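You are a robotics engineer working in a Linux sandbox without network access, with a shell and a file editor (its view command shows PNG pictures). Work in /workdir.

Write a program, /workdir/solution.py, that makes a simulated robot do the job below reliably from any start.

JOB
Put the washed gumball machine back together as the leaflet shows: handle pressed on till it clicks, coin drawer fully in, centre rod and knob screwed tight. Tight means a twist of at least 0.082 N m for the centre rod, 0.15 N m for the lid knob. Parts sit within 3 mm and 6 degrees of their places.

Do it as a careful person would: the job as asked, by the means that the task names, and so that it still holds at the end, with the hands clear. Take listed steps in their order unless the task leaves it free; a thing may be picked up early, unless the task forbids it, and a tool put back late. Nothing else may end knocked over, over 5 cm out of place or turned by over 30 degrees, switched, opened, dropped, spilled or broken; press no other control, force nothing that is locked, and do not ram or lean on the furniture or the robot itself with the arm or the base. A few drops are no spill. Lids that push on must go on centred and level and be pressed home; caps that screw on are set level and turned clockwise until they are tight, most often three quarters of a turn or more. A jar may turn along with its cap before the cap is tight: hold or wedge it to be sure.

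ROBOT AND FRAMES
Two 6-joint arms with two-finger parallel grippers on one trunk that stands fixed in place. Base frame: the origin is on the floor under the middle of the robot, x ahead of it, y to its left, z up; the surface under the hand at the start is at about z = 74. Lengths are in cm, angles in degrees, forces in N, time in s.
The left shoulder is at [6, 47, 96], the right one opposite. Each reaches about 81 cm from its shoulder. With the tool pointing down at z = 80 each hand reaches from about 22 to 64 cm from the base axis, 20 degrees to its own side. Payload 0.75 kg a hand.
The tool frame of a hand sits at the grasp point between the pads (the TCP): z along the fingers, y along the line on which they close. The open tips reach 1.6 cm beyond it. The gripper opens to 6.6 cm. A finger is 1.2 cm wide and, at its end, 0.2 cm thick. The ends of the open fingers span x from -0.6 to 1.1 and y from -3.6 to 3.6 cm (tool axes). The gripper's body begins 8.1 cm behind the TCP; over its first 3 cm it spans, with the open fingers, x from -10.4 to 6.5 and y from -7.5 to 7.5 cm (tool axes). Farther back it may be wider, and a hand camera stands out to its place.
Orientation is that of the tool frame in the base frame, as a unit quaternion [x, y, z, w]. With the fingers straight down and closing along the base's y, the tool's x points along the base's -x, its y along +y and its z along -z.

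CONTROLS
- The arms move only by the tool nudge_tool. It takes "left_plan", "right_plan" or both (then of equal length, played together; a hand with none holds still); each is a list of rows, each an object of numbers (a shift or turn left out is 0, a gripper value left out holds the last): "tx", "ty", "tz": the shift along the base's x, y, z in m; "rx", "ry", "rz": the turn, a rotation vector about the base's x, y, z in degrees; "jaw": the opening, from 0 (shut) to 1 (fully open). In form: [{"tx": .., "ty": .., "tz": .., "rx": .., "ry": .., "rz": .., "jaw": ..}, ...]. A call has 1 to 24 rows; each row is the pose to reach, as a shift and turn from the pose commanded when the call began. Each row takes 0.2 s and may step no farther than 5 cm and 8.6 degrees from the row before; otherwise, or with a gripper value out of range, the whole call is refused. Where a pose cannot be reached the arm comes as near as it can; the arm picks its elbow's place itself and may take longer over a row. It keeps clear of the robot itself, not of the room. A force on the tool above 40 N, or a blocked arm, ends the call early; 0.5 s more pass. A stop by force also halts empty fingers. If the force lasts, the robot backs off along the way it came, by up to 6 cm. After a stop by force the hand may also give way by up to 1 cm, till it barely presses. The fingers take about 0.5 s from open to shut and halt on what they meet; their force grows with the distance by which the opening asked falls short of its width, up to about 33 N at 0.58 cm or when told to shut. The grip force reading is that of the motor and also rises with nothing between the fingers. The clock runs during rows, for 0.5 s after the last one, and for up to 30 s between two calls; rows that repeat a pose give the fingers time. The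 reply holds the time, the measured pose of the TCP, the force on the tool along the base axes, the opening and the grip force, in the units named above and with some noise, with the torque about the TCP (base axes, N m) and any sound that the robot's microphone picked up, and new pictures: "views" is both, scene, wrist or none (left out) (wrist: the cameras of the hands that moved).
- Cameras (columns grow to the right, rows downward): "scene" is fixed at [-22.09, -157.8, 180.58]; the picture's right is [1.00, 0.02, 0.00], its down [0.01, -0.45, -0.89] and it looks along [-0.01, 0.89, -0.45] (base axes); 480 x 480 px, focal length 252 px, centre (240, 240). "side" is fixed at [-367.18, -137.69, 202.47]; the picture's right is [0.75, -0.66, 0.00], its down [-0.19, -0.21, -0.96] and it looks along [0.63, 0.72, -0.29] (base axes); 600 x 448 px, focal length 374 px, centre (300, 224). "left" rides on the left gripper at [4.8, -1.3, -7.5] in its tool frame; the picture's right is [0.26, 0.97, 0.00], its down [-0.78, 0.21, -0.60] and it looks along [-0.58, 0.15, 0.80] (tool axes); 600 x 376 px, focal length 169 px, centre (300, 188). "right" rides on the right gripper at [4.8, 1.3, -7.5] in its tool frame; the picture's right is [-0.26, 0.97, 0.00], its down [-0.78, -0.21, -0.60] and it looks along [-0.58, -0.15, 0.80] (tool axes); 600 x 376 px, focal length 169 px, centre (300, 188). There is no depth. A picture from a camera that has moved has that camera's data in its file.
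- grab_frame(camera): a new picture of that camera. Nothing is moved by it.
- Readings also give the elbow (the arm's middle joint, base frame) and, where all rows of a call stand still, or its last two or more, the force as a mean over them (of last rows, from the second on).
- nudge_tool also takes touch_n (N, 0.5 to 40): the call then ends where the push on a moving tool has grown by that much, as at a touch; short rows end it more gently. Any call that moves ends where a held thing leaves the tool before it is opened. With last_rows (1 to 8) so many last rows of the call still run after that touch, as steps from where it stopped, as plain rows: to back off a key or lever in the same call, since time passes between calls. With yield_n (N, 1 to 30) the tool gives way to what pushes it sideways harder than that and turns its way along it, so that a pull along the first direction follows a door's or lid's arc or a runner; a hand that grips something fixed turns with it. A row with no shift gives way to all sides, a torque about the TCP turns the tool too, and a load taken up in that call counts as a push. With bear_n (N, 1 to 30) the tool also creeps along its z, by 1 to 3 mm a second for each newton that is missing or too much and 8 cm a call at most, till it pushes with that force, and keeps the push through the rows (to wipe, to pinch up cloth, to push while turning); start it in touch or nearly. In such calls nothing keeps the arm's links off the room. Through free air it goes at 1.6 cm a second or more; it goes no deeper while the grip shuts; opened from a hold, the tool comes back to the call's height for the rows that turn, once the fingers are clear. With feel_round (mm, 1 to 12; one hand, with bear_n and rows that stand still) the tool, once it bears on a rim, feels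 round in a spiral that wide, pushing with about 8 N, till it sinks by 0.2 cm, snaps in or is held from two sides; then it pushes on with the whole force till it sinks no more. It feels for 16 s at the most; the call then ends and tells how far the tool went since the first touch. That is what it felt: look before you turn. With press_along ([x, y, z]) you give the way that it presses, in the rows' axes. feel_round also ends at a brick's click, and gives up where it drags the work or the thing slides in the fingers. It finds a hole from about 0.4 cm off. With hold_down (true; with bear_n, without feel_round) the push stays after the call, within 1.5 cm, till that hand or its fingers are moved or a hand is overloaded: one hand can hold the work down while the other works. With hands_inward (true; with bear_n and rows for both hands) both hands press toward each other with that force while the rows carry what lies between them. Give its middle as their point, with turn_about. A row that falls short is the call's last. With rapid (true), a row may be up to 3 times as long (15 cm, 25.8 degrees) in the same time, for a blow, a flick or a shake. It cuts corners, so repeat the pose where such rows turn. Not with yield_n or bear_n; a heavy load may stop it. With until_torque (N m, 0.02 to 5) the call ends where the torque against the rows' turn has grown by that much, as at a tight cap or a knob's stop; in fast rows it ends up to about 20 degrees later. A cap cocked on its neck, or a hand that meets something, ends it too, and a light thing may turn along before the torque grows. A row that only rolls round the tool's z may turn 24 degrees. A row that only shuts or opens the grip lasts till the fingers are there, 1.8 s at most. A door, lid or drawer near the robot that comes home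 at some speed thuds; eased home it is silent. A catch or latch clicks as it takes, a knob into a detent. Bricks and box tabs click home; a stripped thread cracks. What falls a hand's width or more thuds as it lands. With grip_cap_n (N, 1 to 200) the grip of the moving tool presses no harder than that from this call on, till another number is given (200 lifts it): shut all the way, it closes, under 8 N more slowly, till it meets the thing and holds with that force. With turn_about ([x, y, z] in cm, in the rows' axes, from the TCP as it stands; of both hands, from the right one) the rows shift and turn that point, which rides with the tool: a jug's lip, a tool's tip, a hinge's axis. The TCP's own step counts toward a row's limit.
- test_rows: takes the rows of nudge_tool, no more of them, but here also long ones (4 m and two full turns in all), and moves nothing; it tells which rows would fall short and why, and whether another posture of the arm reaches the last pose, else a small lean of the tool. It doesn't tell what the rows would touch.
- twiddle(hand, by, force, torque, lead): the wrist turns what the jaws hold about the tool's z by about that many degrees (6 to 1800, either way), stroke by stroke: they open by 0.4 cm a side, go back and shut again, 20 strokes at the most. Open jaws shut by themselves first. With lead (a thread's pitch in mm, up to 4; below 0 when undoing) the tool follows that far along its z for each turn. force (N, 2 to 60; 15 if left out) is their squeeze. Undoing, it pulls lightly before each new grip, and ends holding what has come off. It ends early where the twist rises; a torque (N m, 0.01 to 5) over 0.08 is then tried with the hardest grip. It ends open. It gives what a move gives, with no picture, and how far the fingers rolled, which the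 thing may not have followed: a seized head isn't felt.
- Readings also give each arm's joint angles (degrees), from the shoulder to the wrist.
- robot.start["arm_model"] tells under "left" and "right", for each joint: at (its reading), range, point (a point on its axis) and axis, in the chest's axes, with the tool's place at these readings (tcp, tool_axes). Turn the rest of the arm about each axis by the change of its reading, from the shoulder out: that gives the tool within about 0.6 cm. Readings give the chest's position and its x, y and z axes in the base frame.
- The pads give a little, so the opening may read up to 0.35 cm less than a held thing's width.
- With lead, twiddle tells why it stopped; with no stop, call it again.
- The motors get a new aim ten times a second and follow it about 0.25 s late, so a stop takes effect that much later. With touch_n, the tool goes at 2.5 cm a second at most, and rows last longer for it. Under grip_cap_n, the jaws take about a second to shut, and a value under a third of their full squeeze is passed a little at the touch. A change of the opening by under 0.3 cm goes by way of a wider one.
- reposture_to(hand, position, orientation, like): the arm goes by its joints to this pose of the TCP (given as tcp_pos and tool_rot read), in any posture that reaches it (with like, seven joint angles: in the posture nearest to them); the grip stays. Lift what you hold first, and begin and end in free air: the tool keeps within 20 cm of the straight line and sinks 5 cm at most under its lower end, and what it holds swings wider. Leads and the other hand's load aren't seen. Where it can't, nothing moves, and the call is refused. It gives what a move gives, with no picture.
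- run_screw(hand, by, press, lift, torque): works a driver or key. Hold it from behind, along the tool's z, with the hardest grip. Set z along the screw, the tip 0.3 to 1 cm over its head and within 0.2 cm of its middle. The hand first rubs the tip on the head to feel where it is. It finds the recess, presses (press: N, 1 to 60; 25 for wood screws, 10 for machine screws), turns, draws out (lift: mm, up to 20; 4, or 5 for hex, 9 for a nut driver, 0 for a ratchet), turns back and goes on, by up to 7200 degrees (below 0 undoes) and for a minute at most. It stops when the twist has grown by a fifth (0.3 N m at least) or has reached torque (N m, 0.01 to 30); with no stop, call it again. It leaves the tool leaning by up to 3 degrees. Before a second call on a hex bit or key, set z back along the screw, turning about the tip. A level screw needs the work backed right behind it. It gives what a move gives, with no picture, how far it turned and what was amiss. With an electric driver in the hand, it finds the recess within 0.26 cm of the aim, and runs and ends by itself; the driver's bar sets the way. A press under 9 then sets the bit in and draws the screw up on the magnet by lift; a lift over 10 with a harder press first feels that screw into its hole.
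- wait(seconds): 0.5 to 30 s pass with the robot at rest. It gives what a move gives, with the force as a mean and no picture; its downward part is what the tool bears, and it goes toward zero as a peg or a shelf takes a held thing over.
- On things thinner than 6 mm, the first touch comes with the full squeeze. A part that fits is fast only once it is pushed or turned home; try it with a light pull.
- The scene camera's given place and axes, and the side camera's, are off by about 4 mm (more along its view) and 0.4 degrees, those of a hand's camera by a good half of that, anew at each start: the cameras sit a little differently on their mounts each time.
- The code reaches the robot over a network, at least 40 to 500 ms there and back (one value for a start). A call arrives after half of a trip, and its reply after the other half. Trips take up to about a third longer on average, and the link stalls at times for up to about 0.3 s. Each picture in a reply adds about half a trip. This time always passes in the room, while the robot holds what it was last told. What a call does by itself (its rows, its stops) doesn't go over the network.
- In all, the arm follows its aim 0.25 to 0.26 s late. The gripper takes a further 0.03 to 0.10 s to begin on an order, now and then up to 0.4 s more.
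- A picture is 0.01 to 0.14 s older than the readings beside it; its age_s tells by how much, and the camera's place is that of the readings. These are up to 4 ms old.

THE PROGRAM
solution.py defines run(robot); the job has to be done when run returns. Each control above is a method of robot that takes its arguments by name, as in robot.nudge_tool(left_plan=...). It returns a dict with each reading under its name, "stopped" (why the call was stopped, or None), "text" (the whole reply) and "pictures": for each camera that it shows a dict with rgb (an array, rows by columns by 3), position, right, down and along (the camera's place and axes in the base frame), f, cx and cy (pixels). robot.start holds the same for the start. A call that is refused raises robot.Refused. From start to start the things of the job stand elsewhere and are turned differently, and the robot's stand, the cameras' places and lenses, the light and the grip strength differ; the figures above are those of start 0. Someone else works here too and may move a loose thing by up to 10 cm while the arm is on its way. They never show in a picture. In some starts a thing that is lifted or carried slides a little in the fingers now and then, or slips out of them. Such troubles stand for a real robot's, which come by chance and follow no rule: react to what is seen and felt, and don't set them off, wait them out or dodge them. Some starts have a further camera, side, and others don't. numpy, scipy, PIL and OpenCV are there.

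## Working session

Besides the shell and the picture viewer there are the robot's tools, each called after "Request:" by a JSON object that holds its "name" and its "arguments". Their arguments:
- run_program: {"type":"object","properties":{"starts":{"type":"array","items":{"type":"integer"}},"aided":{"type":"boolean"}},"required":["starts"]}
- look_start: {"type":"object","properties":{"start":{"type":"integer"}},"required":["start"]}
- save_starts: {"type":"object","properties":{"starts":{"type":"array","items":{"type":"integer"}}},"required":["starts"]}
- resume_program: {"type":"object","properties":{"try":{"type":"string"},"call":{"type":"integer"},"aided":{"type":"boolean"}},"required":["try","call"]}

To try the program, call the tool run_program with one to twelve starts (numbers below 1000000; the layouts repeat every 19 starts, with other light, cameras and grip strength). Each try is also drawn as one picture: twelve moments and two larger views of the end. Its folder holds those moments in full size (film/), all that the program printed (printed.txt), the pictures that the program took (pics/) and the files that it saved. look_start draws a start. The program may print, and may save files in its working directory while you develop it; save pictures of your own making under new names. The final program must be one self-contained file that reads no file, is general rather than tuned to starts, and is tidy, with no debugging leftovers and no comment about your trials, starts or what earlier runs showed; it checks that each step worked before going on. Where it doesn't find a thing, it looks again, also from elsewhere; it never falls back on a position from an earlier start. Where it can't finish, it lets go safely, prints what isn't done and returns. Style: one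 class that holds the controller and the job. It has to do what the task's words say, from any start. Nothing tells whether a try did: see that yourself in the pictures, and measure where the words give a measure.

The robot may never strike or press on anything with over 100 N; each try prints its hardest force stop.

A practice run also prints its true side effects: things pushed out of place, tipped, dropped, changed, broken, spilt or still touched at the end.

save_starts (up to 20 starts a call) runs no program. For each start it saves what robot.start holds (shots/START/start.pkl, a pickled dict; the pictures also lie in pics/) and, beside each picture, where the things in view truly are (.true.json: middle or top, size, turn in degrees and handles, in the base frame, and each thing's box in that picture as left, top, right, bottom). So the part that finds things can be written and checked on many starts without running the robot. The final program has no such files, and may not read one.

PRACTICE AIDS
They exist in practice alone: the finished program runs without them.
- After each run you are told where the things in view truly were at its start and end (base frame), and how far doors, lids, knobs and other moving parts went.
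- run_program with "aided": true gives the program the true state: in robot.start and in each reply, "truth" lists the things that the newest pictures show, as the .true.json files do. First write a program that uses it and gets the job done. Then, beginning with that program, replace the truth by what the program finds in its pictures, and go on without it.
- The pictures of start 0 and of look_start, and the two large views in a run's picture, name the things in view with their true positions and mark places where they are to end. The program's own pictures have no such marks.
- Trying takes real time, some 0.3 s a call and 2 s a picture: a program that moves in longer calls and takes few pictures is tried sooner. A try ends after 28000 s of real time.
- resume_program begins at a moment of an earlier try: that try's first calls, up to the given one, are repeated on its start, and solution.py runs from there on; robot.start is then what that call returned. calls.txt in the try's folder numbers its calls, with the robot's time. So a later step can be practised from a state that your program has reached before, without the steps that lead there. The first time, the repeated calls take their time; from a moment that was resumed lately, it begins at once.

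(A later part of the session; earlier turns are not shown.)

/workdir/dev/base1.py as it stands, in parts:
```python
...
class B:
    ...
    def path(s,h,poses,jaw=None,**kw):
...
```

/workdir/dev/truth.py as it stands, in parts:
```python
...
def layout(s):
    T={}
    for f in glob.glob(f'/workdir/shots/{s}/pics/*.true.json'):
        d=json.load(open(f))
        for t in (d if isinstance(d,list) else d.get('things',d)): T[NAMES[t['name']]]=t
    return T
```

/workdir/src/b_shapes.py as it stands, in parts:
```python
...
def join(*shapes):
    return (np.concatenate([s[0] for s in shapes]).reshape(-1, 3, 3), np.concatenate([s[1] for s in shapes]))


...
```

```bash
cd /workdir && cat src/h_planning.py src/i_handling.py src/j_fitting.py; echo ------; head -20 src/h_handling.py; cat dev/mk.sh
```

```text
    # ------------------------------------------------------------ choosing grasps and places

    def stances(self, arm, name, places, choice, way=4 * Z, close=(), body=None, careful=True):
        """For each place of a part and each grasp: the postures at it, backed off from it and shifted by way, and their cost."""
        tools = places[:, None] @ choice.tool
        q = postures(arm.side, np.stack([tools, tools @ shift(z=-4), pose(np.reshape(way, (-1, 1, 3))) @ tools], 2))
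        room = np.where(np.nan_to_num(np.abs(q - q[..., :1, :]).max((-1, -2)), nan=99) < 60, leeway(q).min(-1), -99)
        cost = 4 * np.exp(-np.maximum(room, 0) / 9) + 3 * (q[..., 0, 4] < 0) + 0.0001 * q[..., 0, 3] ** 2
        cost = np.where(room > 1.5, cost, np.inf)
        q, cost = np.where((cost[0] <= cost[1])[..., None, None], q[0], q[1]), cost.min(0)
        obstacles = self.obstacles([name], close, body) if careful else self.obstacles(PARTS, ())[1:]
        for opening in np.unique(choice.opening):
            good = np.isfinite(cost) & (choice.opening == opening)
            if good.any():
                free = self.clearance(arm, q[good], hand_balls(arm.side, opening), obstacles, alone=True)[1].min((1, 2))
                cost[good] += np.where(free > 0.2, 3 * np.exp(-np.maximum(free, 0) / 0.7), np.inf)
        return q, cost

    def fittings(self, arm, name, body):
        """For each final grasp of a part: the best turn of its seat, the posture before it, and the cost."""
        choice, way, depth, turns = GRASPS[name][GRASPS[name].final], ENTRIES[name].way, ENTRIES[name].depth, seats(name)
        q, cost = self.stances(arm, name, body @ turns, choice, body[:3, :3] @ way * (depth + 2), ['body'] + self.fitted, body)
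        cost[self.room_for(name, body @ pose(np.outer([0, depth / 2, depth + 2], way)) @ turns[0], ['body'] + self.fitted).min() < 0.4] = np.inf
        best, each = cost.argmin(0), np.arange(len(choice))
        return turns[best], q[best, each, 2], cost[best, each] + choice.cost

    def plan_fitting(self, name, body, places=None):
        """For each place of a part, the cheapest way to take it from there into the machine in one grasp."""
        places, choice = self.where(name)[None] if places is None else places, GRASPS[name][GRASPS[name].final]
        plans = [SimpleNamespace(cost=np.inf)] * len(places)
        for arm in self.arms.values():
            turns, there, cost = self.fittings(arm, name, body)
            good = np.flatnonzero(np.isfinite(cost))
            q, total = self.stances(arm, name, places, choice[good]) if len(good) else ((), ())
            for n, row in enumerate(total):
                k = (row + cost[good]).argmin()
                if row[k] + cost[good[k]] < plans[n].cost:
                    plans[n] = SimpleNamespace(arm=arm, grasp=choice[good[k]], before=q[n, k, 1], seat=turns[good[k]],
                                               there=there[good[k]], cost=row[k] + cost[good[k]])
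        return plans

    def room_for(self, name, places, skip=()):
        """How far a part would be from other things at each of these places."""
        balls = balls_of(PARTS[name].solids)
        points = carry(places, balls[:, :3])
        return np.min([(distance_to(block, carry(inverse(place), points)) - balls[:, 3]).min(-1)
                       for place, block, _ in self.obstacles([name, *skip])[1:]], 0)

    def on_table(self, places):
        return np.array([cv2.pointPolygonTest(self.work_area, (x, y), False) >= 0 for x, y in places[:, :2, 3].tolist()])

    def plan_move(self, name, body, avoid=()):
        """The best way to put a part down elsewhere, from where it can go into the machine; avoid lists poses of the body."""
        count, lie = 700, self.spots[name].lie
        low, high = self.work_area.reshape(-1, 2).min(0), self.work_area.reshape(-1, 2).max(0)
        x, y = self.random.uniform(low, high, (count, 2)).T
        places = shift(x, y, self.estimate[36]) @ spin(Z, self.random.uniform(0, 360, count)) @ lie
        room = self.room_for(name, places)
        for other in avoid:
            room = np.minimum(room, norm((places - other)[:, :2, 3]) - SWEEP - PARTS[name].reach)
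        far = np.min([norm(places[:, :2, 3] - shoulder(side)[:2]) for side in SIDES], 0)
        keep = np.flatnonzero((room > 1.5) & (far < 62) & self.on_table(places))[:9000 // len(GRASPS[name])]
        places, plans = places[keep], []
        later = np.minimum([plan.cost for plan in self.plan_fitting(name, body, places)], 14 + 0.1 * np.abs(places[:, 1, 3]))
        later += 3 * np.exp(-room[keep] / 2) + 0.02 * norm((places - self.where(name))[:, :3, 3])
        for arm in self.arms.values():
            q, cost = (v[0] for v in self.stances(arm, name, self.where(name)[None], GRASPS[name]))
            cost += GRASPS[name].cost
            good = np.argsort(cost)[:min(np.isfinite(cost).sum(), 24)]
            if len(good) and len(places):
                there, total = self.stances(arm, name, places, GRASPS[name][good])
                total += cost[good] + later[:, None]
                n, k = np.unravel_index(total.argmin(), total.shape)
                plans.append(SimpleNamespace(arm=arm, grasp=GRASPS[name][good[k]], before=q[good[k], 1], target=places[n],
                                             there=there[n, k, 2], cost=total[n, k]))
        return min(plans, key=lambda plan: plan.cost, default=SimpleNamespace(cost=np.inf))

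    def ease_of_fitting(self, name, bodies):
        """Rough cost of fitting a part for each pose of the body, with a price for having to put it down on the way."""
        choice, way, depth, costs = GRASPS[name][GRASPS[name].final], ENTRIES[name].way, ENTRIES[name].depth, []
        for arm in self.arms.values():
            taking = np.minimum(self.stances(arm, name, self.where(name)[None], choice)[1], 5)
            fitting = self.stances(arm, name, bodies @ PARTS[name].seat, choice, bodies[:, :3, :3] @ way * (depth + 2), careful=False)[1]
            costs.append((taking + fitting + choice.cost).min(1))
        return np.minimum(np.min(costs, 0), 30)

    def in_the_way(self, bodies):
        """For each loose part, whether the body with what is fitted to it would touch it at these poses."""
        balls = np.concatenate([np.c_[carry(PARTS[name].seat, b[:, :3]), b[:, 3]] for name in ['body'] + self.fitted
                                for b in [balls_of(PARTS[name].solids)]])
        balls = balls[balls[:, 2] < 4]
        points = carry(bodies, balls[:, :3])
        return {name: np.min([(distance_to(block, carry(inverse(self.where(name)), points)) - balls[:, 3]).min(-1)
                              for block in PARTS[name].solids], 0) < (2.5 if name == 'globe' else 1.3)
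                for name in self.lying() if name != 'body'}

    def plan_station(self, names):
        """Where the body should stand for fitting these parts: its poses on the way there, and the parts in that way."""
        now, sides = self.where('body'), [name for name in names if name in SIDE_PARTS]
        x, y, angle = grid(np.arange(31, 58, 2.5), np.arange(-21, 22, 3.5), np.arange(-180, 180, 15) if sides else [0, -20, 20])
        steps = np.r_[np.zeros((1, 3)), np.c_[x - now[0, 3], y - now[1, 3], angle]]
        bodies = shift(*steps[:, :2].T) @ now @ spin(Z, steps[:, 2])
        near, far = np.sort([norm(bodies[:, :2, 3] - shoulder(side)[:2]) for side in SIDES], 0)
        cost = (np.maximum(near - 51, 0) ** 2 / 6 + np.maximum(far - 59, 0) ** 2 / 20) * (0.25 if sides else 1)
        cost += 0.04 * norm(steps[:, :2]) + 0.006 * np.abs(steps[:, 2]) + 2 * steps.any(1) + 99 * (steps.any(1) & ~self.on_table(bodies))
        for name in SIDE_PARTS:
            if name not in self.fitted:
                cost += self.ease_of_fitting(name, bodies) * (1 if name in names else 0.15)
        blocked = self.in_the_way(bodies)
        rough = cost + sum((20 if name in ('rest', 'rod') else 2.5) * hit for name, hit in blocked.items()) * steps.any(1)
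        best = SimpleNamespace(cost=np.inf)
        for k in np.argsort(rough)[:120]:
            if rough[k] >= best.cost:
                break
            part = np.linspace(0, 1, 2 + int(norm(steps[k, :2]) / 1.5 + abs(steps[k, 2]) / 10))
            for turned in (part, np.clip(2 * part - 1, 0, 1), np.clip(2 * part, 0, 1)):
                way = shift(*np.outer(steps[k, :2], part)) @ now @ spin(Z, turned * steps[k, 2])
                hits = [name for name, hit in self.in_the_way(way).items() if hit[1:].sum() > hit[0] * min(3, len(way) - 1)] if k else []
                total = cost[k] + sum(20 if name in ('rest', 'rod') else 2.5 for name in hits)
                if total < best.cost:
                    self.ignored = hits
                    total += sum(12 * (min(self.fittings(arm, name, bodies[k])[2].min() for arm in self.arms.values()) > 8) for name in sides)
                    self.ignored = []
                if total < best.cost:
                    best = SimpleNamespace(cost=total, way=way if k else way[:1], hits=hits)
        return best

    def plan_drag(self, way):
        """The grasp on the body's wall that takes it farthest along its way."""
        plans = []
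        choice = GRASPS['body']
        choice = choice[choice.tool[:, 1, 3] > -3] if 'chute' in self.fitted else choice
        for arm in self.arms.values():
            q, cost = self.stances(arm, 'body', way, choice, way=Z, close=self.fitted, careful=False)
            cost[0] = self.stances(arm, 'body', way[:1], choice, way=Z, close=self.fitted)[1][0]
            smooth = np.abs(np.diff(q[:, :, 0], axis=0, prepend=q[:1, :, 0])).max(-1) < 40
            good = np.cumprod(np.isfinite(cost) & smooth, 0).astype(bool)
            total = np.where(good, cost, 0).max(0) + choice.cost + 30 * (1 - good.mean(0)) + 99 * ~good[1]
            k = total.argmin()
            plans.append(SimpleNamespace(arm=arm, grasp=choice[k], before=q[0, k, 1], way=way[good[:, k]], cost=total[k]))
        return min(plans, key=lambda plan: plan.cost)

    # ------------------------------------------------------------ picking up and putting down

    def sight(self, arm, name, doubt=None):
        """Takes a picture and gives the part's pose; doubt tells how far it may have been pushed since the last look."""
        if doubt:
            self.new_spot(name, self.where(name), doubt)
        view = self.picture(arm)
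        if arm.held and not self.measure_held(view, spread(0.1, 0.03, 0.1, 0.7, 2, 0.7)):
            raise RuntimeError('the %s is not in the hand as it was' % PARTS[arm.held].title)
        place = self.measure(view, name)
        if place is None:
            raise RuntimeError('the %s is not where it was' % PARTS[name].title)
        return place

    def take(self, name, plan):
        """Shuts the fingers on a part."""
        arm, grasp = plan.arm, plan.grasp
        self.park(self.other(arm))
        self.travel(arm, plan.before, grasp.opening)
        for back in (1.8, 0):
            place = self.sight(arm, name)
            self.slide(arm, place @ grasp.tool @ shift(z=-back))
        self.settle(arm, place @ grasp.tool, within=0.08, tries=5)
        self.grip(arm, 0)
        if not -0.45 < arm.gap - grasp.width < 0.35:
            raise RuntimeError('the %s was missed' % PARTS[name].title)
        arm.held, arm.hold, arm.grasp = name, inverse(self.tool(arm)) @ place, grasp

    def pick(self, name, plan):
        arm = plan.arm
        self.take(name, plan)
        self.slide(arm, shift(z=3) @ self.tool(arm), pace=1, free=False)
        if not self.measure_held(self.picture(arm), spread(0.15, 0.1, 0.15, 2, 4, 2)):
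            raise RuntimeError('the %s is not in the hand' % PARTS[name].title)

    def let_go(self, arm, spare=None, back=4):
        self.grip(arm, arm.grasp.opening if spare is None else arm.gap + spare)
        arm.held = None
        self.slide(arm, self.tool(arm) @ shift(z=-back), free=False)

    def move(self, name, plan):
        """Puts a part down elsewhere on the table."""
        if not np.isfinite(plan.cost):
            raise RuntimeError('the %s is out of reach' % PARTS[name].title)
        arm = plan.arm
        self.pick(name, plan)
        self.travel(arm, posture_near(arm.side, shift(z=3) @ plan.target @ inverse(arm.hold), plan.there))
        self.measure_held(self.picture(arm), spread(0.1, 0.03, 0.1, 0.7, 2, 0.7))
        self.slide(arm, shift(z=0.5) @ plan.target @ inverse(arm.hold), pace=1)
        self.slide(arm, shift(z=-0.2) @ plan.target @ inverse(arm.hold), pace=0.3, free=False)
        self.new_spot(name, self.tool(arm) @ arm.hold, (0.4, 0.4, 4))
        self.let_go(arm)
        self.sight(arm, name)

    def drag(self, plan):
        """Draws the body over the table by its wall; it is too heavy to lift."""
        arm = plan.arm
        self.take('body', plan)
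        for leg in np.array_split(plan.way[1:], -(-len(plan.way[1:]) // 5)):
            hold, path = arm.hold, [self.angles(arm)]
            for place in leg:
                path.append(posture_near(arm.side, place @ inverse(hold), path[-1]))
            self.follow(arm, self.paced(arm, np.array(path), 1), free=False)
            if not self.measure_held(self.picture(arm), spread(0.3, 0.3, 0.1, 1.5, 1.5, 6)):
                break
        now = self.tool(arm) @ arm.hold
        if norm((leg[-1] - now)[:2, 3]) > 0.7:
            self.slide(arm, shift(*1.6 * (leg[-1] - now)[:2, 3]) @ self.tool(arm), pace=1, free=False)
        self.follow(arm, self.angles(arm)[None], free=False)
        self.new_spot('body', self.tool(arm) @ arm.hold, (0.6, 0.6, 6))
        self.let_go(arm)
        self.sight(arm, 'body')

    def bring_body(self, names):
        """Clears the way and drags the body to where these parts are easy to fit."""
        for _ in range(5):
            station = self.plan_station(names)
            if len(station.way) < 2:
                return
            for name in station.hits:
                self.move(name, self.plan_move(name, station.way[-1], station.way))
            plan = self.plan_drag(station.way)
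            if len(plan.way) < 2:
                raise RuntimeError('the body is out of reach')
            self.drag(plan)
            if len(plan.way) == len(station.way):
                return

    def fetch(self, name):
        """Picks a part up so that it can be fitted, putting it down in a better place first if need be."""
        for limit in (7, 10, 14, np.inf):
            plan = self.plan_fitting(name, self.where('body'))[0]
            if plan.cost < limit:
                break
            detour = self.plan_move(name, self.where('body'))
            if plan.cost < detour.cost + 2:
                break
            self.move(name, detour)
        if not np.isfinite(plan.cost):
            raise RuntimeError('no grasp takes the %s into the machine' % PARTS[name].title)
        self.pick(name, plan)
        return plan

    # ------------------------------------------------------------ putting parts in

    def aimed(self, fit, out, aside=0):
        """The tool's pose that has the held part this far out of its seat."""
        return fit.body @ pose(ENTRIES[fit.arm.held].way * out + aside) @ fit.seat @ inverse(fit.arm.hold)

    def offset(self, fit):
        """Where the held part's nose is from its place in the seat, in the body's axes."""
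        nose = ENTRIES[fit.arm.held].nose
        return carry(inverse(fit.body) @ self.tool(fit.arm) @ fit.arm.hold, nose) - carry(fit.seat, nose)

    def review(self, fit, doubt=(0.15, 0.15, 1.2)):
        fit.body = self.sight(fit.arm, 'body', doubt)

    def present(self, fit):
        """Brings the held part up to its entry."""
        arm, depth = fit.arm, ENTRIES[fit.arm.held].depth
        fit.body = self.where('body')
        self.travel(arm, posture_near(arm.side, self.aimed(fit, depth + 2), fit.there))
        self.review(fit, None)
        self.slide(arm, self.aimed(fit, depth + 0.6), pace=1)
        self.review(fit, None)

    def enter(self, fit, depth=None, reach=0.55):
        """Tries the entry with short, light pushes, each a little aside of the last, till the part goes in."""
        arm, door = fit.arm, ENTRIES[fit.arm.held]
        depth = door.depth if depth is None else depth
        for attempt in range(30):
            a, b = 0.42 * max(attempt - 1, 0) ** 0.6 * np.array([np.cos(2.4 * attempt), np.sin(2.4 * attempt)])
            aside = door.lean + door.play * (a * np.roll(door.way, 1) + b * np.roll(door.way, 2))
            self.settle(arm, self.aimed(fit, depth + 0.18, aside), carry(arm.hold, door.nose), loose=fit.body[:3, :3] @ door.way)
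            self.offset(fit)
            self.slide(arm, self.aimed(fit, depth - reach, aside), pace=0.2, free=False)
            if self.offset(fit) @ door.way < depth - 0.4 * reach:
                self.review(fit)
                if self.offset(fit) @ door.way < depth - 0.4 * reach:
                    return
            self.slide(arm, self.aimed(fit, depth + 0.5, aside), pace=0.5, free=False)
            self.review(fit)
        raise RuntimeError('the %s does not go in' % PARTS[arm.held].title)
------

    # ------------------------------------------------------------ choosing grasps

    def stances(self, arm, name, tools, way, close=()):
        """For each tool pose at a part, the best posture and its cost; the hand must also get away backwards and by way."""
        q = postures(arm.side, np.stack([tools, tools @ shift(z=-4), pose(way) @ tools]))
        room = np.where(np.nan_to_num(np.abs(q - q[:, :1]).max((1, 3)), nan=99) < 60, leeway(q).min(1), -99)
        cost = np.where(room > 2, 4 * np.exp(-np.maximum(room, 0) / 9) + 3 * (q[:, 0, :, 4] < 0) + 0.0001 * q[:, 0, :, 3] ** 2, np.inf)
        best, each = cost.argmin(0), np.arange(len(tools))
        q, cost = q[best, :, each], cost[best, each]
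        good = np.isfinite(cost)
        if good.any():
            balls = hand_balls(arm.side, HOLDS[name].opening)
            free = self.clearance(arm, q[good], balls, self.obstacles([name], close), alone=True)[1].min((1, 2))
            cost[good] += np.where(free > 0.2, 3 * np.exp(-np.maximum(free, 0) / 0.7), np.inf)
        return q, cost

    def transfer(self, name, targets, way, close=(), arms=None):
        """The cheapest way to take a part from where it lies to one of the target poses in one grasp, or None."""
        hold, plans = HOLDS[name], []
#!/bin/bash
cd /workdir; cat src/[a-y]_*.py dev/devbase.py dev/common.py dev/$1.py > solution.py; python -c "import ast;ast.parse(open('solution.py').read())"
```

```bash
cd /workdir && cat dev/devbase.py dev/common.py dev/x4.py dev/x5.py dev/n.sh dev/pics.py dev/lib.py dev/truth.py dev/plantest.py dev/fake.py dev/fr.py dev/sc.sh
```

```text
# ======== development only
import pickle, sys, time, traceback
np.set_printoptions(precision=2, suppress=True, linewidth=220)
NAMES={'gumball machine body':'body','coin drawer':'drawer','gumball chute':'chute','coin plate':'plate','turning handle':'handle','dispensing wheel':'wheel','baffle plate':'baffle','centre rod':'rod','globe ring':'ring','gumball globe':'globe','globe lid':'lid','lid knob':'knob','rod rest':'rest','leaflet':'leaflet'}
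_LOG=[]; _REC=[]; _WR=[]; _OUT=[]; _DEV=SimpleNamespace(me=None,calls=0,truth={},pics=0)
def note(*a):
    me=_DEV.me
    _OUT.append('[%d c%d p%d] '%(me.reply['time_s'] if me and hasattr(me,'reply') else 0,_DEV.calls,_DEV.pics)+' '.join(('%.2f'%x if isinstance(x,(float,np.floating)) else str(x)) for x in a))
def true_pose(t):
    n=NAMES.get(t['name'],t['name'])
    return pose((t['centre'][0],t['centre'][1],t['foot_top_z'][0]))@spin(Z,t['yaw'])@shift(0,.4*(n=='body'))
class Spy:
    def __init__(s,robot): s.r=robot; s.start=robot.start; s.Refused=robot.Refused; s.keep(robot.start)
    def keep(s,r):
        for t in r.get('truth') or []: _DEV.truth[NAMES.get(t['name'],t['name'])]=t
        _DEV.now={NAMES.get(t['name'],t['name']):t for t in r.get('truth') or []}
    def __getattr__(s,k):
        def f(*a,**kw):
            _DEV.calls+=1
            r=getattr(s.r,k)(*a,**kw)
            if k=='grab_frame':
                s.keep(r); _DEV.pics+=1; _DEV.rgb=r['pictures'][kw['camera']]
            extra=[l for l in r['text'].split('\n') if l and not l.startswith(('time_s','left_','right_','chest','left joints','right joints','truth','stops so far'))]
            if k!='grab_frame' and (extra or r['stopped']): note('  <%s>'%k,(' / '.join(extra) or r['stopped']).replace('(the readings are from after the stop)','')[:300])
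            return r
        return f
_fit=fit
def fit(view,model,expected,doubt,blockers=NO_FACES):
    t=time.process_time(); f=_fit(view,model,expected,doubt,blockers)
    me=_DEV.me; name=next((k for k,p in PARTS.items() if p.model is model),'machine' if model is getattr(me,'machine',None) else 'other')
    if hasattr(view,'entry'):
        view.entry['fits'].append(dict(name=name,fitted=list(me.fitted),expected=expected,doubt=doubt,seen=f.seen,score=f.score,worth=f.worth,uv=edges_in(view,model,f.seen,blockers).uv.astype('f4'),knowledge=f.knowledge))
    note('   fit',name,'pic',getattr(view,'number',-1),'score',f.score,'worth',f.worth,'share',f.share,'off',step_between(expected,f.seen),'sd',np.sqrt(np.diag(doubt)).round(1))
    return f
class Dev(Assembler):
    def __init__(self,robot):
        _DEV.me=self; super().__init__(robot)
    def picture(self,arm):
        view=super().picture(arm); view.number=len(_LOG)
        view.entry=dict(side=arm.side,rgb=cv2.imencode('.png',_DEV.rgb['rgb'])[1],f=view.focal,centre=view.centre,read=view.read,gap=arm.gap,mount=self.mount(arm),camera=self.camera(view),truth=_DEV.now,fits=[],held=arm.held,hold=getattr(arm,'hold',None),call=_DEV.calls,lead=arm.aim-arm.read)
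        _LOG.append(view.entry); return view
    def learn_friction(self,arm,way,shortfall,distance):
        _REC.append(dict(side=arm.side,way=way,short=shortfall,dist=distance,read=arm.read,fr=arm.friction.copy(),g=gravity_loads(arm.side,arm.read),held=arm.held)); super().learn_friction(arm,way,shortfall,distance)
    def send(self,arm,*a,**k):
        ok=super().send(arm,*a,**k); _WR.append(dict(side=arm.side,aim=arm.aim,read=arm.read,known=arm.aim_known,F=self.reply[arm.side+'_contact_force'],M=self.reply[arm.side+'_moment'],held=arm.held,ok=ok,call=_DEV.calls)); return ok
    def offset(self,fit):
        o=super().offset(fit); note('     offset',sys._getframe(1).f_code.co_name,o,rotvec(inverse(fit.body)@self.tool(fit.arm)@fit.arm.hold@inverse(fit.seat)).round(1),(np.array(self.reply[fit.arm.side+'_contact_force'])@fit.body[:3,:3]).round(0)); return o
    def from_truth(self):
        for n,t in _DEV.truth.items():
            if n in PARTS and n not in self.spots: self.new_spot(n,true_pose(t),(.5,.5,4),lie=shift(z=.9*(n=='rod')))
    def tell(self,*names):
        for n in names:
            t=_DEV.now.get(n)
            if t: note('   truth',n,t['centre'],'yaw',t['yaw'],'tilt',t['tilt'],t['foot_top_z'])
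def checkpoint(label,**extra):
    me=_DEV.me; note('CHECKPOINT',label,'call',_DEV.calls)
    pickle.dump((_DEV.calls,_DEV.truth,{k:v for k,v in me.__dict__.items() if k not in('robot','reply') and not callable(v)},extra),open('cp_%s.pkl'%label,'wb'))
def restore(robot,path):
    import glob
    me=Dev.__new__(Dev); _DEV.me=me; _DEV.calls,_DEV.truth,state,_DEV.extra=pickle.load(open(glob.glob('/workdir/runs/'+path+'.pkl')[0],'rb')); me.__dict__.update(state); me.robot=Spy(robot)
    if 'right_tcp_pos' in robot.start: me.take_readings(robot.start)
    else: me.take_readings(me.robot.wait(seconds=.5))
    return me
def dev_run(robot,job,resume=None):
    t0=time.time(); me=None
    try:
        me=restore(robot,resume) if resume else Dev(Spy(robot)); job(me)
    except Exception: note('EXC',' < '.join('%s:%d'%(f.name,f.lineno) for f in traceback.extract_tb(sys.exc_info()[2])[::-1]),repr(sys.exc_info()[1])); print('EXC',repr(sys.exc_info()[1]))
    note('real',time.time()-t0,'cpu',time.process_time())
    open('notes.txt','w').write('\n'.join(_OUT)+'\n')
    pickle.dump(dict(log=_LOG,rec=_REC,wr=_WR,state=me and {k:v for k,v in me.__dict__.items() if k not in('robot','machine','reply','survey') and not callable(v)}),open('log.pkl','wb'))
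def calibrate(me,arm,n=4):
    done=[]
    for k in range(n):
        q,eyes=me.viewpoints(arm,carry(me.where('body'),(0,0,5)),[19,24,32],[35,50,65,80],margin=4 if k<2 else 2.5)
        q=q[me.random.permutation(len(q))[:120]]
        seen,doubt=me.foresee(arm,me.readings_for(arm,q),'body')
        gain=np.log(np.linalg.det(np.eye(6)+np.linalg.inv(np.array([seen_from(s,READING_NOISE)+spread(.02,.1) for s in seen]))@doubt))
        cost=me.effort(arm,q)-(gain if k else 0)+.15*norm(seen[:,:3,3])+sum(5*(norm(q-d)<40) for d in done)
        done.append(q[cost.argmin()]); me.travel(arm,done[-1])
        v=me.picture(arm); me.from_truth(); me.measure(v,'body')
def begin(me):
    me.from_truth(); R,L=me.arms['right'],me.arms['left']
    me.backdrop=shift(max(me.where(n)[0,3] for n in me.spots)+9,0,74)@spin(Y,25)
    area(me); me.park(L); calibrate(me,R); me.park(R); calibrate(me,L); me.park(L)
    return R,L
def rel(me,arm,name,body):
    return step_between(body@PARTS[name].seat,me.tool(arm)@arm.hold)
def trel(name):
    b,t=_DEV.now.get('body'),_DEV.now.get(name)
    if b and t: note('      TRUE',name,'in body',carry(inverse(true_pose(b)),t['centre']),'yaw',wrap(t['yaw']-b['yaw']),'tilt',t['tilt'],'body',b['centre'],b['yaw'],b['tilt'])
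def area(me):
    me.ignored=[]; me.work_area=cv2.convexHull(np.array([me.where(n)[:2,3] for n in me.spots]+[(35,-15),(35,15)],np.float32))
def push(me,fit,stops):
    arm=fit.arm; h0=arm.hold
    for d in stops:
        me.slide(arm,me.aimed(fit,d),pace=.4,free=False); f=me.reply[arm.side+'_contact_force']; 
        me.review(fit); p=inverse(fit.body)@me.tool(arm)@arm.hold
        note('  at',d,'rel',p[:3,3]-fit.seat[:3,3],rotvec(p@inverse(fit.seat)).round(1),'F',(np.array(f)@fit.body[:3,:3]).round(0),'hold',step_between(h0,arm.hold).round(1)); trel(arm.held)
def done(me,name):
    me.fitted.append(name); me.machine=sampled(join(PARTS['body'].shape,*[placed(PARTS[n].seat,PARTS[n].shape) for n in me.fitted]),.4); checkpoint(name)
def got(me,name):
    plan=me.fetch(name); note(name,plan.arm.side,plan.cost,'gap',plan.arm.gap,'hold',step_between(inverse(plan.grasp.tool),plan.arm.hold)); return plan
def job(me):
    R,L=begin(me); me.from_truth(); area(me)
    if me.where('body')[0,3]>40:
        me.bring_body(['drawer']); me.tell('body')
        plan=got(me,'drawer'); me.present(plan); me.enter(plan); push(me,plan,[4,2.5,1,0,-.4])
        me.let_go(plan.arm); me.picture(plan.arm); trel('drawer'); done(me,'drawer')
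        me.bring_body(['chute','plate','handle']); me.tell('body')
        plan=got(me,'chute'); me.present(plan); me.enter(plan); push(me,plan,[6,4,2,.5,-.2])
        me.let_go(plan.arm); me.picture(plan.arm); trel('chute'); done(me,'chute')
        plan=got(me,'plate'); me.present(plan); me.enter(plan); push(me,plan,[3,1.5,.4,-.2])
        me.let_go(plan.arm,.4); me.picture(plan.arm); trel('plate'); done(me,'plate')
        plan=got(me,'handle'); me.present(plan); me.enter(plan); push(me,plan,[0,-.4,-.8,-1.2])
        me.let_go(plan.arm); me.picture(plan.arm); trel('handle'); done(me,'handle')
    else:
        me.bring_body(['wheel']); me.tell('body')
        plan=got(me,'wheel'); me.present(plan); me.enter(plan,reach=.5); me.enter(plan,2.0); push(me,plan,[.5,-.2])
        me.let_go(plan.arm); me.picture(plan.arm); trel('wheel'); done(me,'wheel')
        plan=got(me,'baffle'); me.present(plan); me.enter(plan); push(me,plan,[-.2])
        me.let_go(plan.arm); me.picture(plan.arm); trel('baffle'); done(me,'baffle')
        plan=got(me,'rod'); arm=plan.arm; note(arm.hold); me.present(plan); me.enter(plan); push(me,plan,[1,.6,.3])
        for k in range(3):
            me.command('twiddle',arm,hand=arm.side,by=360,force=20,torque=.12,lead=1.0); note(me.reply['text'][:0],arm.gap,(inverse(plan.body)@me.tool(arm))[:3,3]); me.picture(arm); trel('rod')
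        arm.held=None; me.slide(arm,me.tool(arm)@shift(z=-6)); me.picture(arm); trel('rod')
def run(robot): dev_run(robot,job)
def job(me):
    plan=me.transfer('body',[shift(36,-4,74)@spin(Z,a) for a in (-58,)],1*Z); arm=plan.arm; name='body'; note(arm.side,plan.before,plan.grasp[:3,3])
    me.travel(arm,plan.before,3)
    for back in (1.6,0):
        place=me.sight(arm,name); me.slide(arm,place@plan.grasp@shift(z=-back))
    me.settle(arm,place@plan.grasp,within=.1); me.grip(arm,0); arm.held,arm.hold=name,inverse(me.tool(arm))@place; T=me.tool(arm)
    me.measure_held(me.picture(arm),spread(.2,3)); note(arm.gap,step_between(inverse(plan.grasp),arm.hold))
    P=me.tool(arm)@arm.hold; hold=arm.hold
    def go(P,lift):
        me.slide(arm,shift(z=lift)@P@inverse(hold),pace=1,free=False); F=me.reply[arm.side+'_contact_force']
        me.measure_held(me.picture(arm),spread(.2,.1,.2,2,3,10)); d=(me.tool(arm)@arm.hold); note('lift',lift,'want',P[:2,3],heading(P),'lag',(P-d)[:3,3],wrap(heading(P)-heading(d)),'tilt',angle_between(d[:3,2],Z),F,'hold',step_between(hold,arm.hold),arm.gap); me.tell('body')
    for D,a in (((-8,0),0),((0,0),-50),((0,0),50),((4,2),-20),((-3,-2),-30)):
        P=shift(*D)@P@spin(Z,a); go(P,0)
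    me.new_spot('body',me.tool(arm)@arm.hold,(.7,.7,8)); me.let_go(arm,3); me.sight(arm,'body'); checkpoint('moved')
def run(robot): dev_run(robot,job,'012*/cp_cal')
#!/bin/bash
# notes of a run; second argument: pattern to drop
d=$(ls -d /workdir/runs/$1* | head -1); grep -v -E "${2:-fit }" $d/notes.txt | sed -E 's/ +/ /g; s/\[ /[/g; s/ \]/]/g' | cut -c1-${3:-210}
# python dev/pics.py RUN ids... : overlays of the fits
exec(open('/workdir/dev/lib.py').read())
def overlay(e,zoom=None,gamma=.7,size=(600,376),dots=True):
    im=(255*(cv2.imdecode(e['rgb'],1)/255.)**gamma).astype('u1'); W,H=size
    fits=e['fits'] if zoom in(None,'all') else [f for f in e['fits'] if f['name']==zoom][-1:]
    u=np.concatenate([f['uv'] for f in fits]+[np.zeros((0,2))])
    c,s=np.array([300,188.]),W/600
    if zoom and len(u)>3:
        c=(u.min(0)+u.max(0))/2; s=min(6,(np.array(size)/((u.max(0)-u.min(0))*1.1+16)).min())
    im=cv2.warpAffine(im,np.array([[s,0,W/2-s*c[0]],[0,s,H/2-s*c[1]]]),size,flags=cv2.INTER_CUBIC)
    for k,f in enumerate(e['fits'] if dots else []):
        for q in f['uv']: cv2.circle(im,tuple(np.round((np.array(size)/2+s*(q-c))*16).astype(int).tolist()),10 if s<1.5 else 14,[(0,255,255),(0,255,0),(255,0,255),(255,255,0)][k%4],-1,cv2.LINE_AA,4)
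    return im
def getlog(r): return pickle.load(open(glob.glob('/workdir/runs/'+r+'/log.pkl')[0],'rb'))
if __name__=='__main__':
    L=getlog(sys.argv[1])['log']; ids=[]; o=dict(zoom=None,cols=3,w=600,h=376,dots=1,gamma=.7)
    for a in sys.argv[2:]:
        if '=' in a: k,v=a.split('='); o[k]=v if k=='zoom' else eval(v)
        elif '-' in a[1:]: ids+=range(int(a.split('-')[0]),int(a.split('-')[1])+1)
        else: ids.append(int(a))
    ids=[i for i in ids if i<len(L)]
    sheet([overlay(L[i],o['zoom'],o['gamma'],(o['w'],o['h']),o['dots']) for i in ids],'/tmp/a.png',o['cols'],1,False,labels=['%d %s '%(i,L[i]['side'][0])+' '.join('%s %.2f'%(f['name'],f['score']) for f in L[i]['fits']) for i in ids])
import sys,glob,pickle; sys.path.insert(0,'/workdir/dev')
for _f in sorted(glob.glob('/workdir/src/[a-e]_*.py')): exec(compile(open(_f).read(),_f,'exec'))
from show import sheet
np.set_printoptions(precision=2,suppress=True,linewidth=200)
def campose(p):
    u,_,vt=np.linalg.svd(np.c_[p['right'],p['down'],p['along']]); return pose(p['position'],u@vt)
def mkview(p):
    return SimpleNamespace(image=cv2.GaussianBlur(p['rgb'].astype('f4'),(0,0),.6),focal=p['f'],centre=np.array([p['cx'],p['cy']])-.5,mask=np.zeros(p['rgb'].shape[:2],'u1'))
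import json,glob
NAMES={'gumball machine body':'body','coin drawer':'drawer','gumball chute':'chute','coin plate':'plate','turning handle':'handle','dispensing wheel':'wheel','baffle plate':'baffle','centre rod':'rod','globe ring':'ring','gumball globe':'globe','globe lid':'lid','lid knob':'knob','rod rest':'rest','leaflet':'leaflet'}
def layout(s):
    T={}
    for f in glob.glob(f'/workdir/shots/{s}/pics/*.true.json'):
        d=json.load(open(f))
        for t in (d if isinstance(d,list) else d.get('things',d)): T[NAMES[t['name']]]=t
    return T
# planning only, on the true layouts
import sys,time,pickle
src=''.join(open(f).read() for f in sorted(__import__('glob').glob('/workdir/src/[a-y]_*.py')))+open('/workdir/dev/devbase.py').read()+open('/workdir/dev/common.py').read()
exec(compile(src,'all','exec')); sys.path.insert(0,'/workdir/dev'); from truth import layout
class P(Assembler):
    def find_mount(s,arm,p): arm.given_tool=inverse(given_pose(p))@tool_at(arm.side,arm.read); arm.mount=inverse(arm.given_tool)
    def move(s,name,plan):
        if not np.isfinite(plan.cost): raise RuntimeError('no move '+name)
        out.append('mv:%s(%s %.0f)'%(name,plan.arm.side[0],plan.cost)); s.new_spot(name,plan.target)
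    def drag(s,plan): e=plan.way[-1]; out.append('DRAG(%s %.0f,%.0f,%.0f c%.0f)'%(plan.arm.side[0],e[0,3],e[1,3],heading(e),plan.cost)); s.new_spot('body',e)
    def pick(s,name,plan): out.append('%s:%s%.1f'%(name,plan.arm.side[0],plan.cost))
for n in eval(sys.argv[1]):
    t=time.time(); out=[]; me=P(SimpleNamespace(start=pickle.load(open(f'/workdir/shots/{n}/start.pkl','rb'))))
    T=layout(n)
    for k,v in T.items():
        if k in PARTS: me.new_spot(k,true_pose(v),lie=shift(z=.9*(k=='rod')))
    if 'rest' not in T: me.new_spot('rest',true_pose(T['rod']),lie=np.eye(4))
    me.backdrop=shift(max(me.where(n)[0,3] for n in me.spots)+9,0,74)@spin(Y,25); area(me); b=me.where('body'); out.append('(%.0f,%.0f,%.0f)'%(b[0,3],b[1,3],heading(b)))
    for names in (['drawer'],['chute','plate','handle'],['wheel','baffle','rod','ring','globe','lid','knob']):
        try: me.bring_body(names)
        except RuntimeError as e: out.append('!!'+str(e))
        for k in names:
            if k not in me.spots: continue
            try: me.fetch(k)
            except RuntimeError as e: out.append('!!'+str(e))
            me.fitted.append(k)
    print(n,' '.join(out),'%.0fs'%(time.time()-t),flush=True)
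# a kinematic stand-in for the robot, to catch slips in the code before a real try
import sys,pickle,os
src=open('/workdir/solution.py').read(); G={'__name__':'s'}; exec(compile(src,'solution.py','exec'),G); globals().update({k:v for k,v in G.items() if not k.startswith('__')})
sys.path.insert(0,'/workdir/dev'); from truth import layout
class Fake:
    class Refused(Exception): pass
    def __init__(s,n):
        s.start=pickle.load(open(f'/workdir/shots/{n}/start.pkl','rb')); s.start['truth']=list(layout(n).values())
        s.q={h:read_angles(h,s.start) for h in SIDES}; s.gap={h:6.6 for h in SIDES}; s.t=0
    def rep(s):
        r=dict(time_s=s.t,stopped=None,text='',truth=s.start['truth'])
        for h in SIDES:
            _,f,_,T=links(h,s.q[h]); r.update({h+'_tcp_pos':T[:3,3],h+'_tool_rot':Rotation.from_matrix(T[:3,:3]).as_quat(),h+'_elbow':f[:3,3],h+'_joint angles':np.insert(s.q[h],2,0),h+'_finger_gap':s.gap[h],h+'_contact_force':[0,0,0],h+'_moment':[0,0,0],h+'_grasp_force':0})
        return r
    def nudge_tool(s,**kw):
        for h in SIDES:
            rows=kw.get(h+'_plan',[]); T0=last=tool_at(h,s.q[h]); assert len(rows)<=24
            for r in rows:
                T=pose(T0[:3,3]+100*np.array([r['tx'],r['ty'],r['tz']]),turn([r['rx'],r['ry'],r['rz']])@T0[:3,:3]); d=step_between(last,T); last=T
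                assert norm(d[:3])<=5 and norm(d[3:])<=8.6,d
                s.q[h]=posture_near(h,T,s.q[h]); s.t+=.2
                if 'jaw' in r: s.gap[h]=r['jaw']*6.6
        return s.rep()
    def reposture_to(s,hand,position,orientation,like): s.q[hand]=np.delete(like,2); return s.rep()
    def grab_frame(s,camera): return dict(pictures=s.start['pictures'],text='',stopped=None,truth=s.start['truth'])
    def __getattr__(s,k): return lambda **kw:s.rep()
os.chdir('/tmp'); G['run'](Fake(int(sys.argv[1])))
exec(open('/workdir/dev/lib.py').read())
for f in glob.glob('/workdir/runs/'+sys.argv[1]+'*/log.pkl'):
    rec=pickle.load(open(f,'rb'))['rec']
    for side in SIDES:
        R=[r for r in rec if r['side']==side and not r['held']]
        if not R: continue
        way,short,dist,g=(np.array([r[k] for r in R]) for k in('way','short','dist','g')); fr=np.array([r['fr'] for r in R])
        lead=short+fr[:,:,0]+DROOP*g+way*fr[:,:,1]
        print(f[-22:-8],side,len(R))
        for j in range(6):
            m=(way[:,j]!=0)&(dist[:,j]>.1)&(dist[:,j]-way[:,j]*short[:,j]>.04); A=np.c_[np.ones(m.sum()),way[m,j]]
            if j in(1,2,3,4): A=np.c_[A,g[m,j],way[m,j]*np.abs(g[m,j])]
            c=np.linalg.lstsq(A,lead[m,j],rcond=None)[0]; sm=(way[:,j]!=0)&(dist.max(1)<3)
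            print('  j',j,m.sum(),'c,play,g,wg',c,'res %.2f'%(lead[m,j]-A@c).std(),'g %.1f..%.1f'%(g[:,j].min(),g[:,j].max()),'small moves: short*way mean %.2f sd %.2f'%((short*way)[sm,j].mean(),short[sm,j].std()))
#!/bin/bash
grep " fit " $(ls -d /workdir/runs/$1* | head -1)/notes.txt | awk '{printf "%s%s:%s ", substr($5,1,2),$7,substr($9,3)}'; echo
```

View /workdir/start0/pics/000_scene.png

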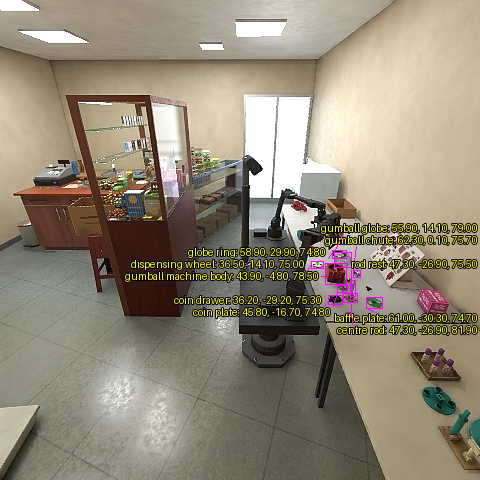

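```bash
cd /workdir && rm src/h_handling.py && ls runs && ls shots/0 shots/0/pics && python - <<'E'
import sys; sys.path.insert(0,'dev')
from truth import layout
for s in range(19):
    T=layout(s)
    print(s,' '.join('%s(%.0f,%.0f,%.0f)'%(k[:3],v['centre'][0],v['centre'][1],v['yaw']) for k,v in sorted(T.items())))
T=layout(0)
for k,v in T.items(): print(k,{a:b for a,b in v.items() if a not in('name',)})
E
```

```text
002_start4
003_start4
004_start4
005_start10
005_start5
005_start9
006_start17
007_start0
007_start1
007_start2
008_start0
008_start7
008_start9
009_start0
010_start0
010_start1
011_start0
012_start0
013_start0
014_start0
015_start0
016_start5
017_start5
018_start4
018_start5
019_start1
shots/0:
pics
start.pkl

shots/0/pics:
000_left.json
000_left.png
000_left.true.json
000_right.json
000_right.png
000_right.true.json
000_scene.json
000_scene.png
000_scene.true.json
000_side.json
000_side.png
000_side.true.json
0 baf(61,-30,98) bod(44,-5,-8) chu(62,0,102) dra(36,-29,-167) glo(56,14,1) han(63,-18,129) lid(38,40,162) pla(46,-17,-74) res(47,-27,-68) rin(59,30,136) rod(47,-27,-68) whe(36,14,-152)
1 baf(52,-28,128) bod(40,6,-139) chu(55,7,26) dra(44,-11,-169) glo(60,20,-74) han(36,-15,62) kno(35,-35,117) lid(45,28,-75) pla(30,-19,173) rin(60,45,-105) rod(63,-8,-98) whe(31,29,9)
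2 baf(66,-37,-76) bod(52,-8,176) chu(43,4,168) dra(35,-23,-155) glo(57,18,69) han(45,9,-10) kno(38,-6,-42) lid(48,40,68) pla(52,-34,-101) res(53,-20,-102) rin(70,37,-174) rod(53,-20,-102) whe(38,18,-48)
3 baf(49,-32,53) bod(58,-3,112) chu(45,12,-28) dra(29,-11,-115) glo(58,16,136) han(37,-14,-69) kno(34,-27,-132) lid(35,35,-46) pla(28,6,90) res(47,-19,-100) rin(60,39,108) rod(47,-19,-100) whe(33,17,86)
4 baf(53,-28,163) bod(27,0,-161) chu(44,41,118) dra(33,16,70) glo(48,24,57) han(43,3,167) kno(48,-17,-110) lea(78,6,-86) lid(30,38,-163) pla(34,-26,55) res(40,-17,-69) rin(66,37,-76) rod(40,-17,-69) whe(39,55,-83)
5 baf(69,-45,177) bod(46,-15,-55) chu(60,18,134) dra(40,-34,-99) glo(58,6,173) han(39,-43,-104) kno(52,-48,160) lid(36,21,-120) pla(33,-21,99) rin(51,34,179) rod(66,-22,-74) whe(42,6,-4)
6 baf(43,-42,164) bod(47,-11,-65) chu(34,-13,-85) dra(70,-31,-117) glo(61,13,155) han(47,-28,-150) kno(38,-25,124) lid(37,26,-109) pla(60,-19,-10) res(55,-28,-77) rin(55,32,-165) rod(55,-28,-77) whe(39,7,-7)
7 baf(69,-39,28) bod(65,-10,76) chu(47,-4,61) dra(41,-19,-89) glo(57,9,-166) han(34,-19,156) kno(54,-16,85) lid(40,31,-34) pla(38,0,108) rin(62,30,-124) rod(62,-22,-75) whe(35,15,-178)
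8 baf(58,-43,176) bod(52,-11,-97) chu(38,11,-22) dra(63,-30,-69) glo(74,12,180) han(52,-31,-173) kno(41,-45,115) lid(45,23,-82) pla(38,-8,154) rin(60,32,-114) rod(75,-20,-68) whe(52,10,-81)
9 baf(28,-39,106) bod(52,-15,20) chu(36,2,-116) dra(31,-15,174) glo(59,1,92) han(27,-0,73) kno(51,-34,64) lid(37,28,-97) pla(39,-49,-129) res(38,-22,-85) rin(57,18,-18) rod(38,-22,-85) whe(29,13,-31)
10 baf(53,-32,-36) bod(40,-13,-1) chu(41,26,79) dra(58,-1,68) glo(54,20,-44) han(27,5,-157) lid(37,40,-18) pla(37,-31,47) res(53,-20,-81) rin(64,39,112) rod(53,-20,-81) whe(30,15,22)
11 baf(52,-32,-150) bod(44,-10,-146) chu(31,9,72) dra(64,-6,158) glo(64,10,24) han(38,4,-99) kno(70,-24,-84) lid(37,39,166) pla(36,-30,-11) rin(68,44,154) rod(58,-19,-85) whe(48,22,91)
12 bod(64,-19,71) chu(46,-45,13) dra(49,-55,-15) glo(57,4,20) han(38,-34,-61) kno(32,-55,-153) lid(35,16,161) pla(45,-33,133) res(59,-34,-69) rin(59,24,-169) rod(59,-34,-69) whe(36,-1,-7)
13 baf(74,-51,134) bod(46,-11,-42) chu(66,-9,-124) dra(62,-25,6) glo(63,3,-90) han(39,-46,29) kno(64,-34,118) lid(48,24,36) pla(38,-25,96) res(54,-41,-88) rin(64,20,156) rod(54,-41,-88) whe(42,6,112)
14 baf(38,-33,-61) bod(42,-10,106) chu(32,11,-22) glo(68,17,-152) han(56,-18,-178) kno(31,-14,-38) lid(42,40,-49) pla(50,-26,-160) res(65,-18,-89) rin(69,44,-102) rod(65,-18,-89) whe(50,19,120)
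15 baf(54,-46,-38) bod(53,-18,-155) chu(32,-2,-51) dra(30,-13,-170) glo(51,-1,96) han(32,-26,93) kno(34,-21,-96) lid(34,31,-164) pla(39,-31,74) res(56,-31,-88) rin(60,19,-107) rod(56,-31,-88) whe(44,17,-127)
16 baf(49,-38,-88) bod(33,10,-84) chu(40,-3,-123) dra(30,-12,14) glo(64,10,-171) han(39,-10,52) kno(36,-33,73) lid(50,26,174) pla(44,-17,163) res(43,-26,-95) rin(51,40,-109) rod(43,-26,-95) whe(50,11,-177)
17 baf(48,-34,24) bod(67,-12,47) chu(52,-20,118) dra(62,-48,180) glo(62,9,-103) han(46,-18,36) kno(33,-5,26) lid(36,22,-46) pla(34,-26,-156) res(61,-35,-72) rin(54,28,111) rod(61,-35,-72) whe(47,6,75)
18 baf(62,-41,-27) bod(63,-10,97) chu(66,36,163) dra(49,-14,-62) glo(60,12,-17) han(37,-37,102) kno(47,1,131) lid(34,32,-179) pla(41,-19,-93) res(53,-27,-114) rin(51,38,-37) rod(53,-27,-114) whe(39,12,-115)
body {'centre': [43.9, -4.8, 78.5], 'size': [11.0, 11.8, 9.0], 'yaw': -8.0, 'tilt': 0, 'foot_top_z': [74.0, 83.0], 'box': [130, 97, 229, 138]}
drawer {'centre': [36.2, -29.2, 75.3], 'size': [8.1, 4.8, 2.7], 'yaw': -167.0, 'tilt': 0, 'foot_top_z': [74.0, 76.7], 'box': [0, 17, 65, 84]}
chute {'centre': [62.3, 0.1, 75.7], 'size': [5.0, 3.0, 3.4], 'yaw': 102.0, 'tilt': 0, 'foot_top_z': [74.0, 77.4], 'box': [215, 198, 232, 212]}
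plate {'centre': [45.8, -16.7, 74.8], 'size': [5.0, 4.8, 1.7], 'yaw': -74.0, 'tilt': 0, 'foot_top_z': [74.0, 75.7], 'box': [117, 117, 137, 139]}
wheel {'centre': [36.5, 14.1, 75.0], 'size': [9.2, 9.2, 2.0], 'yaw': -152.0, 'tilt': 0, 'foot_top_z': [74.0, 76.0], 'box': [269, 94, 316, 143]}
baffle {'centre': [61.0, -30.3, 74.7], 'size': [10.8, 9.2, 1.5], 'yaw': 98.0, 'tilt': 0, 'foot_top_z': [74.0, 75.5]}
ring {'centre': [58.9, 29.9, 74.8], 'size': [11.0, 11.0, 1.6], 'yaw': 136.0, 'tilt': 0, 'foot_top_z': [74.0, 75.6], 'box': [311, 197, 350, 228]}
globe {'centre': [55.9, 14.1, 79.0], 'size': [12.8, 12.8, 10.0], 'yaw': 1.0, 'tilt': 0, 'foot_top_z': [74.0, 84.0], 'box': [249, 178, 302, 233]}
lid {'centre': [37.7, 40.3, 75.1], 'size': [9.1, 9.1, 2.3], 'yaw': 162.0, 'tilt': 0, 'foot_top_z': [74.0, 76.3], 'box': [383, 133, 427, 172]}
handle {'centre': [62.7, -18.0, 75.2], 'size': [3.8, 1.4, 2.4], 'yaw': 129.0, 'tilt': 0, 'foot_top_z': [74.0, 76.4]}
rod {'centre': [47.3, -26.9, 81.9], 'size': [1.2, 1.4, 14.0], 'yaw': -68.0, 'tilt': 0, 'foot_top_z': [74.9, 88.9]}
rest {'centre': [47.3, -26.9, 75.5], 'size': [6.0, 6.0, 3.0], 'yaw': -68.0, 'tilt': 0, 'foot_top_z': [74.0, 77.0], 'box': [53, 106, 108, 138]}
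```

```bash
cd /workdir && python - <<'E'
import cv2,numpy as np
ims=[cv2.imread(f'shots/{s}/pics/000_{c}.png') for s in (0,5,9) for c in ('left','right')]
cv2.imwrite('/tmp/a.png',np.vstack([np.hstack(ims[i:i+2]) for i in (0,2,4)]))
E
```

```text
(no output)
```

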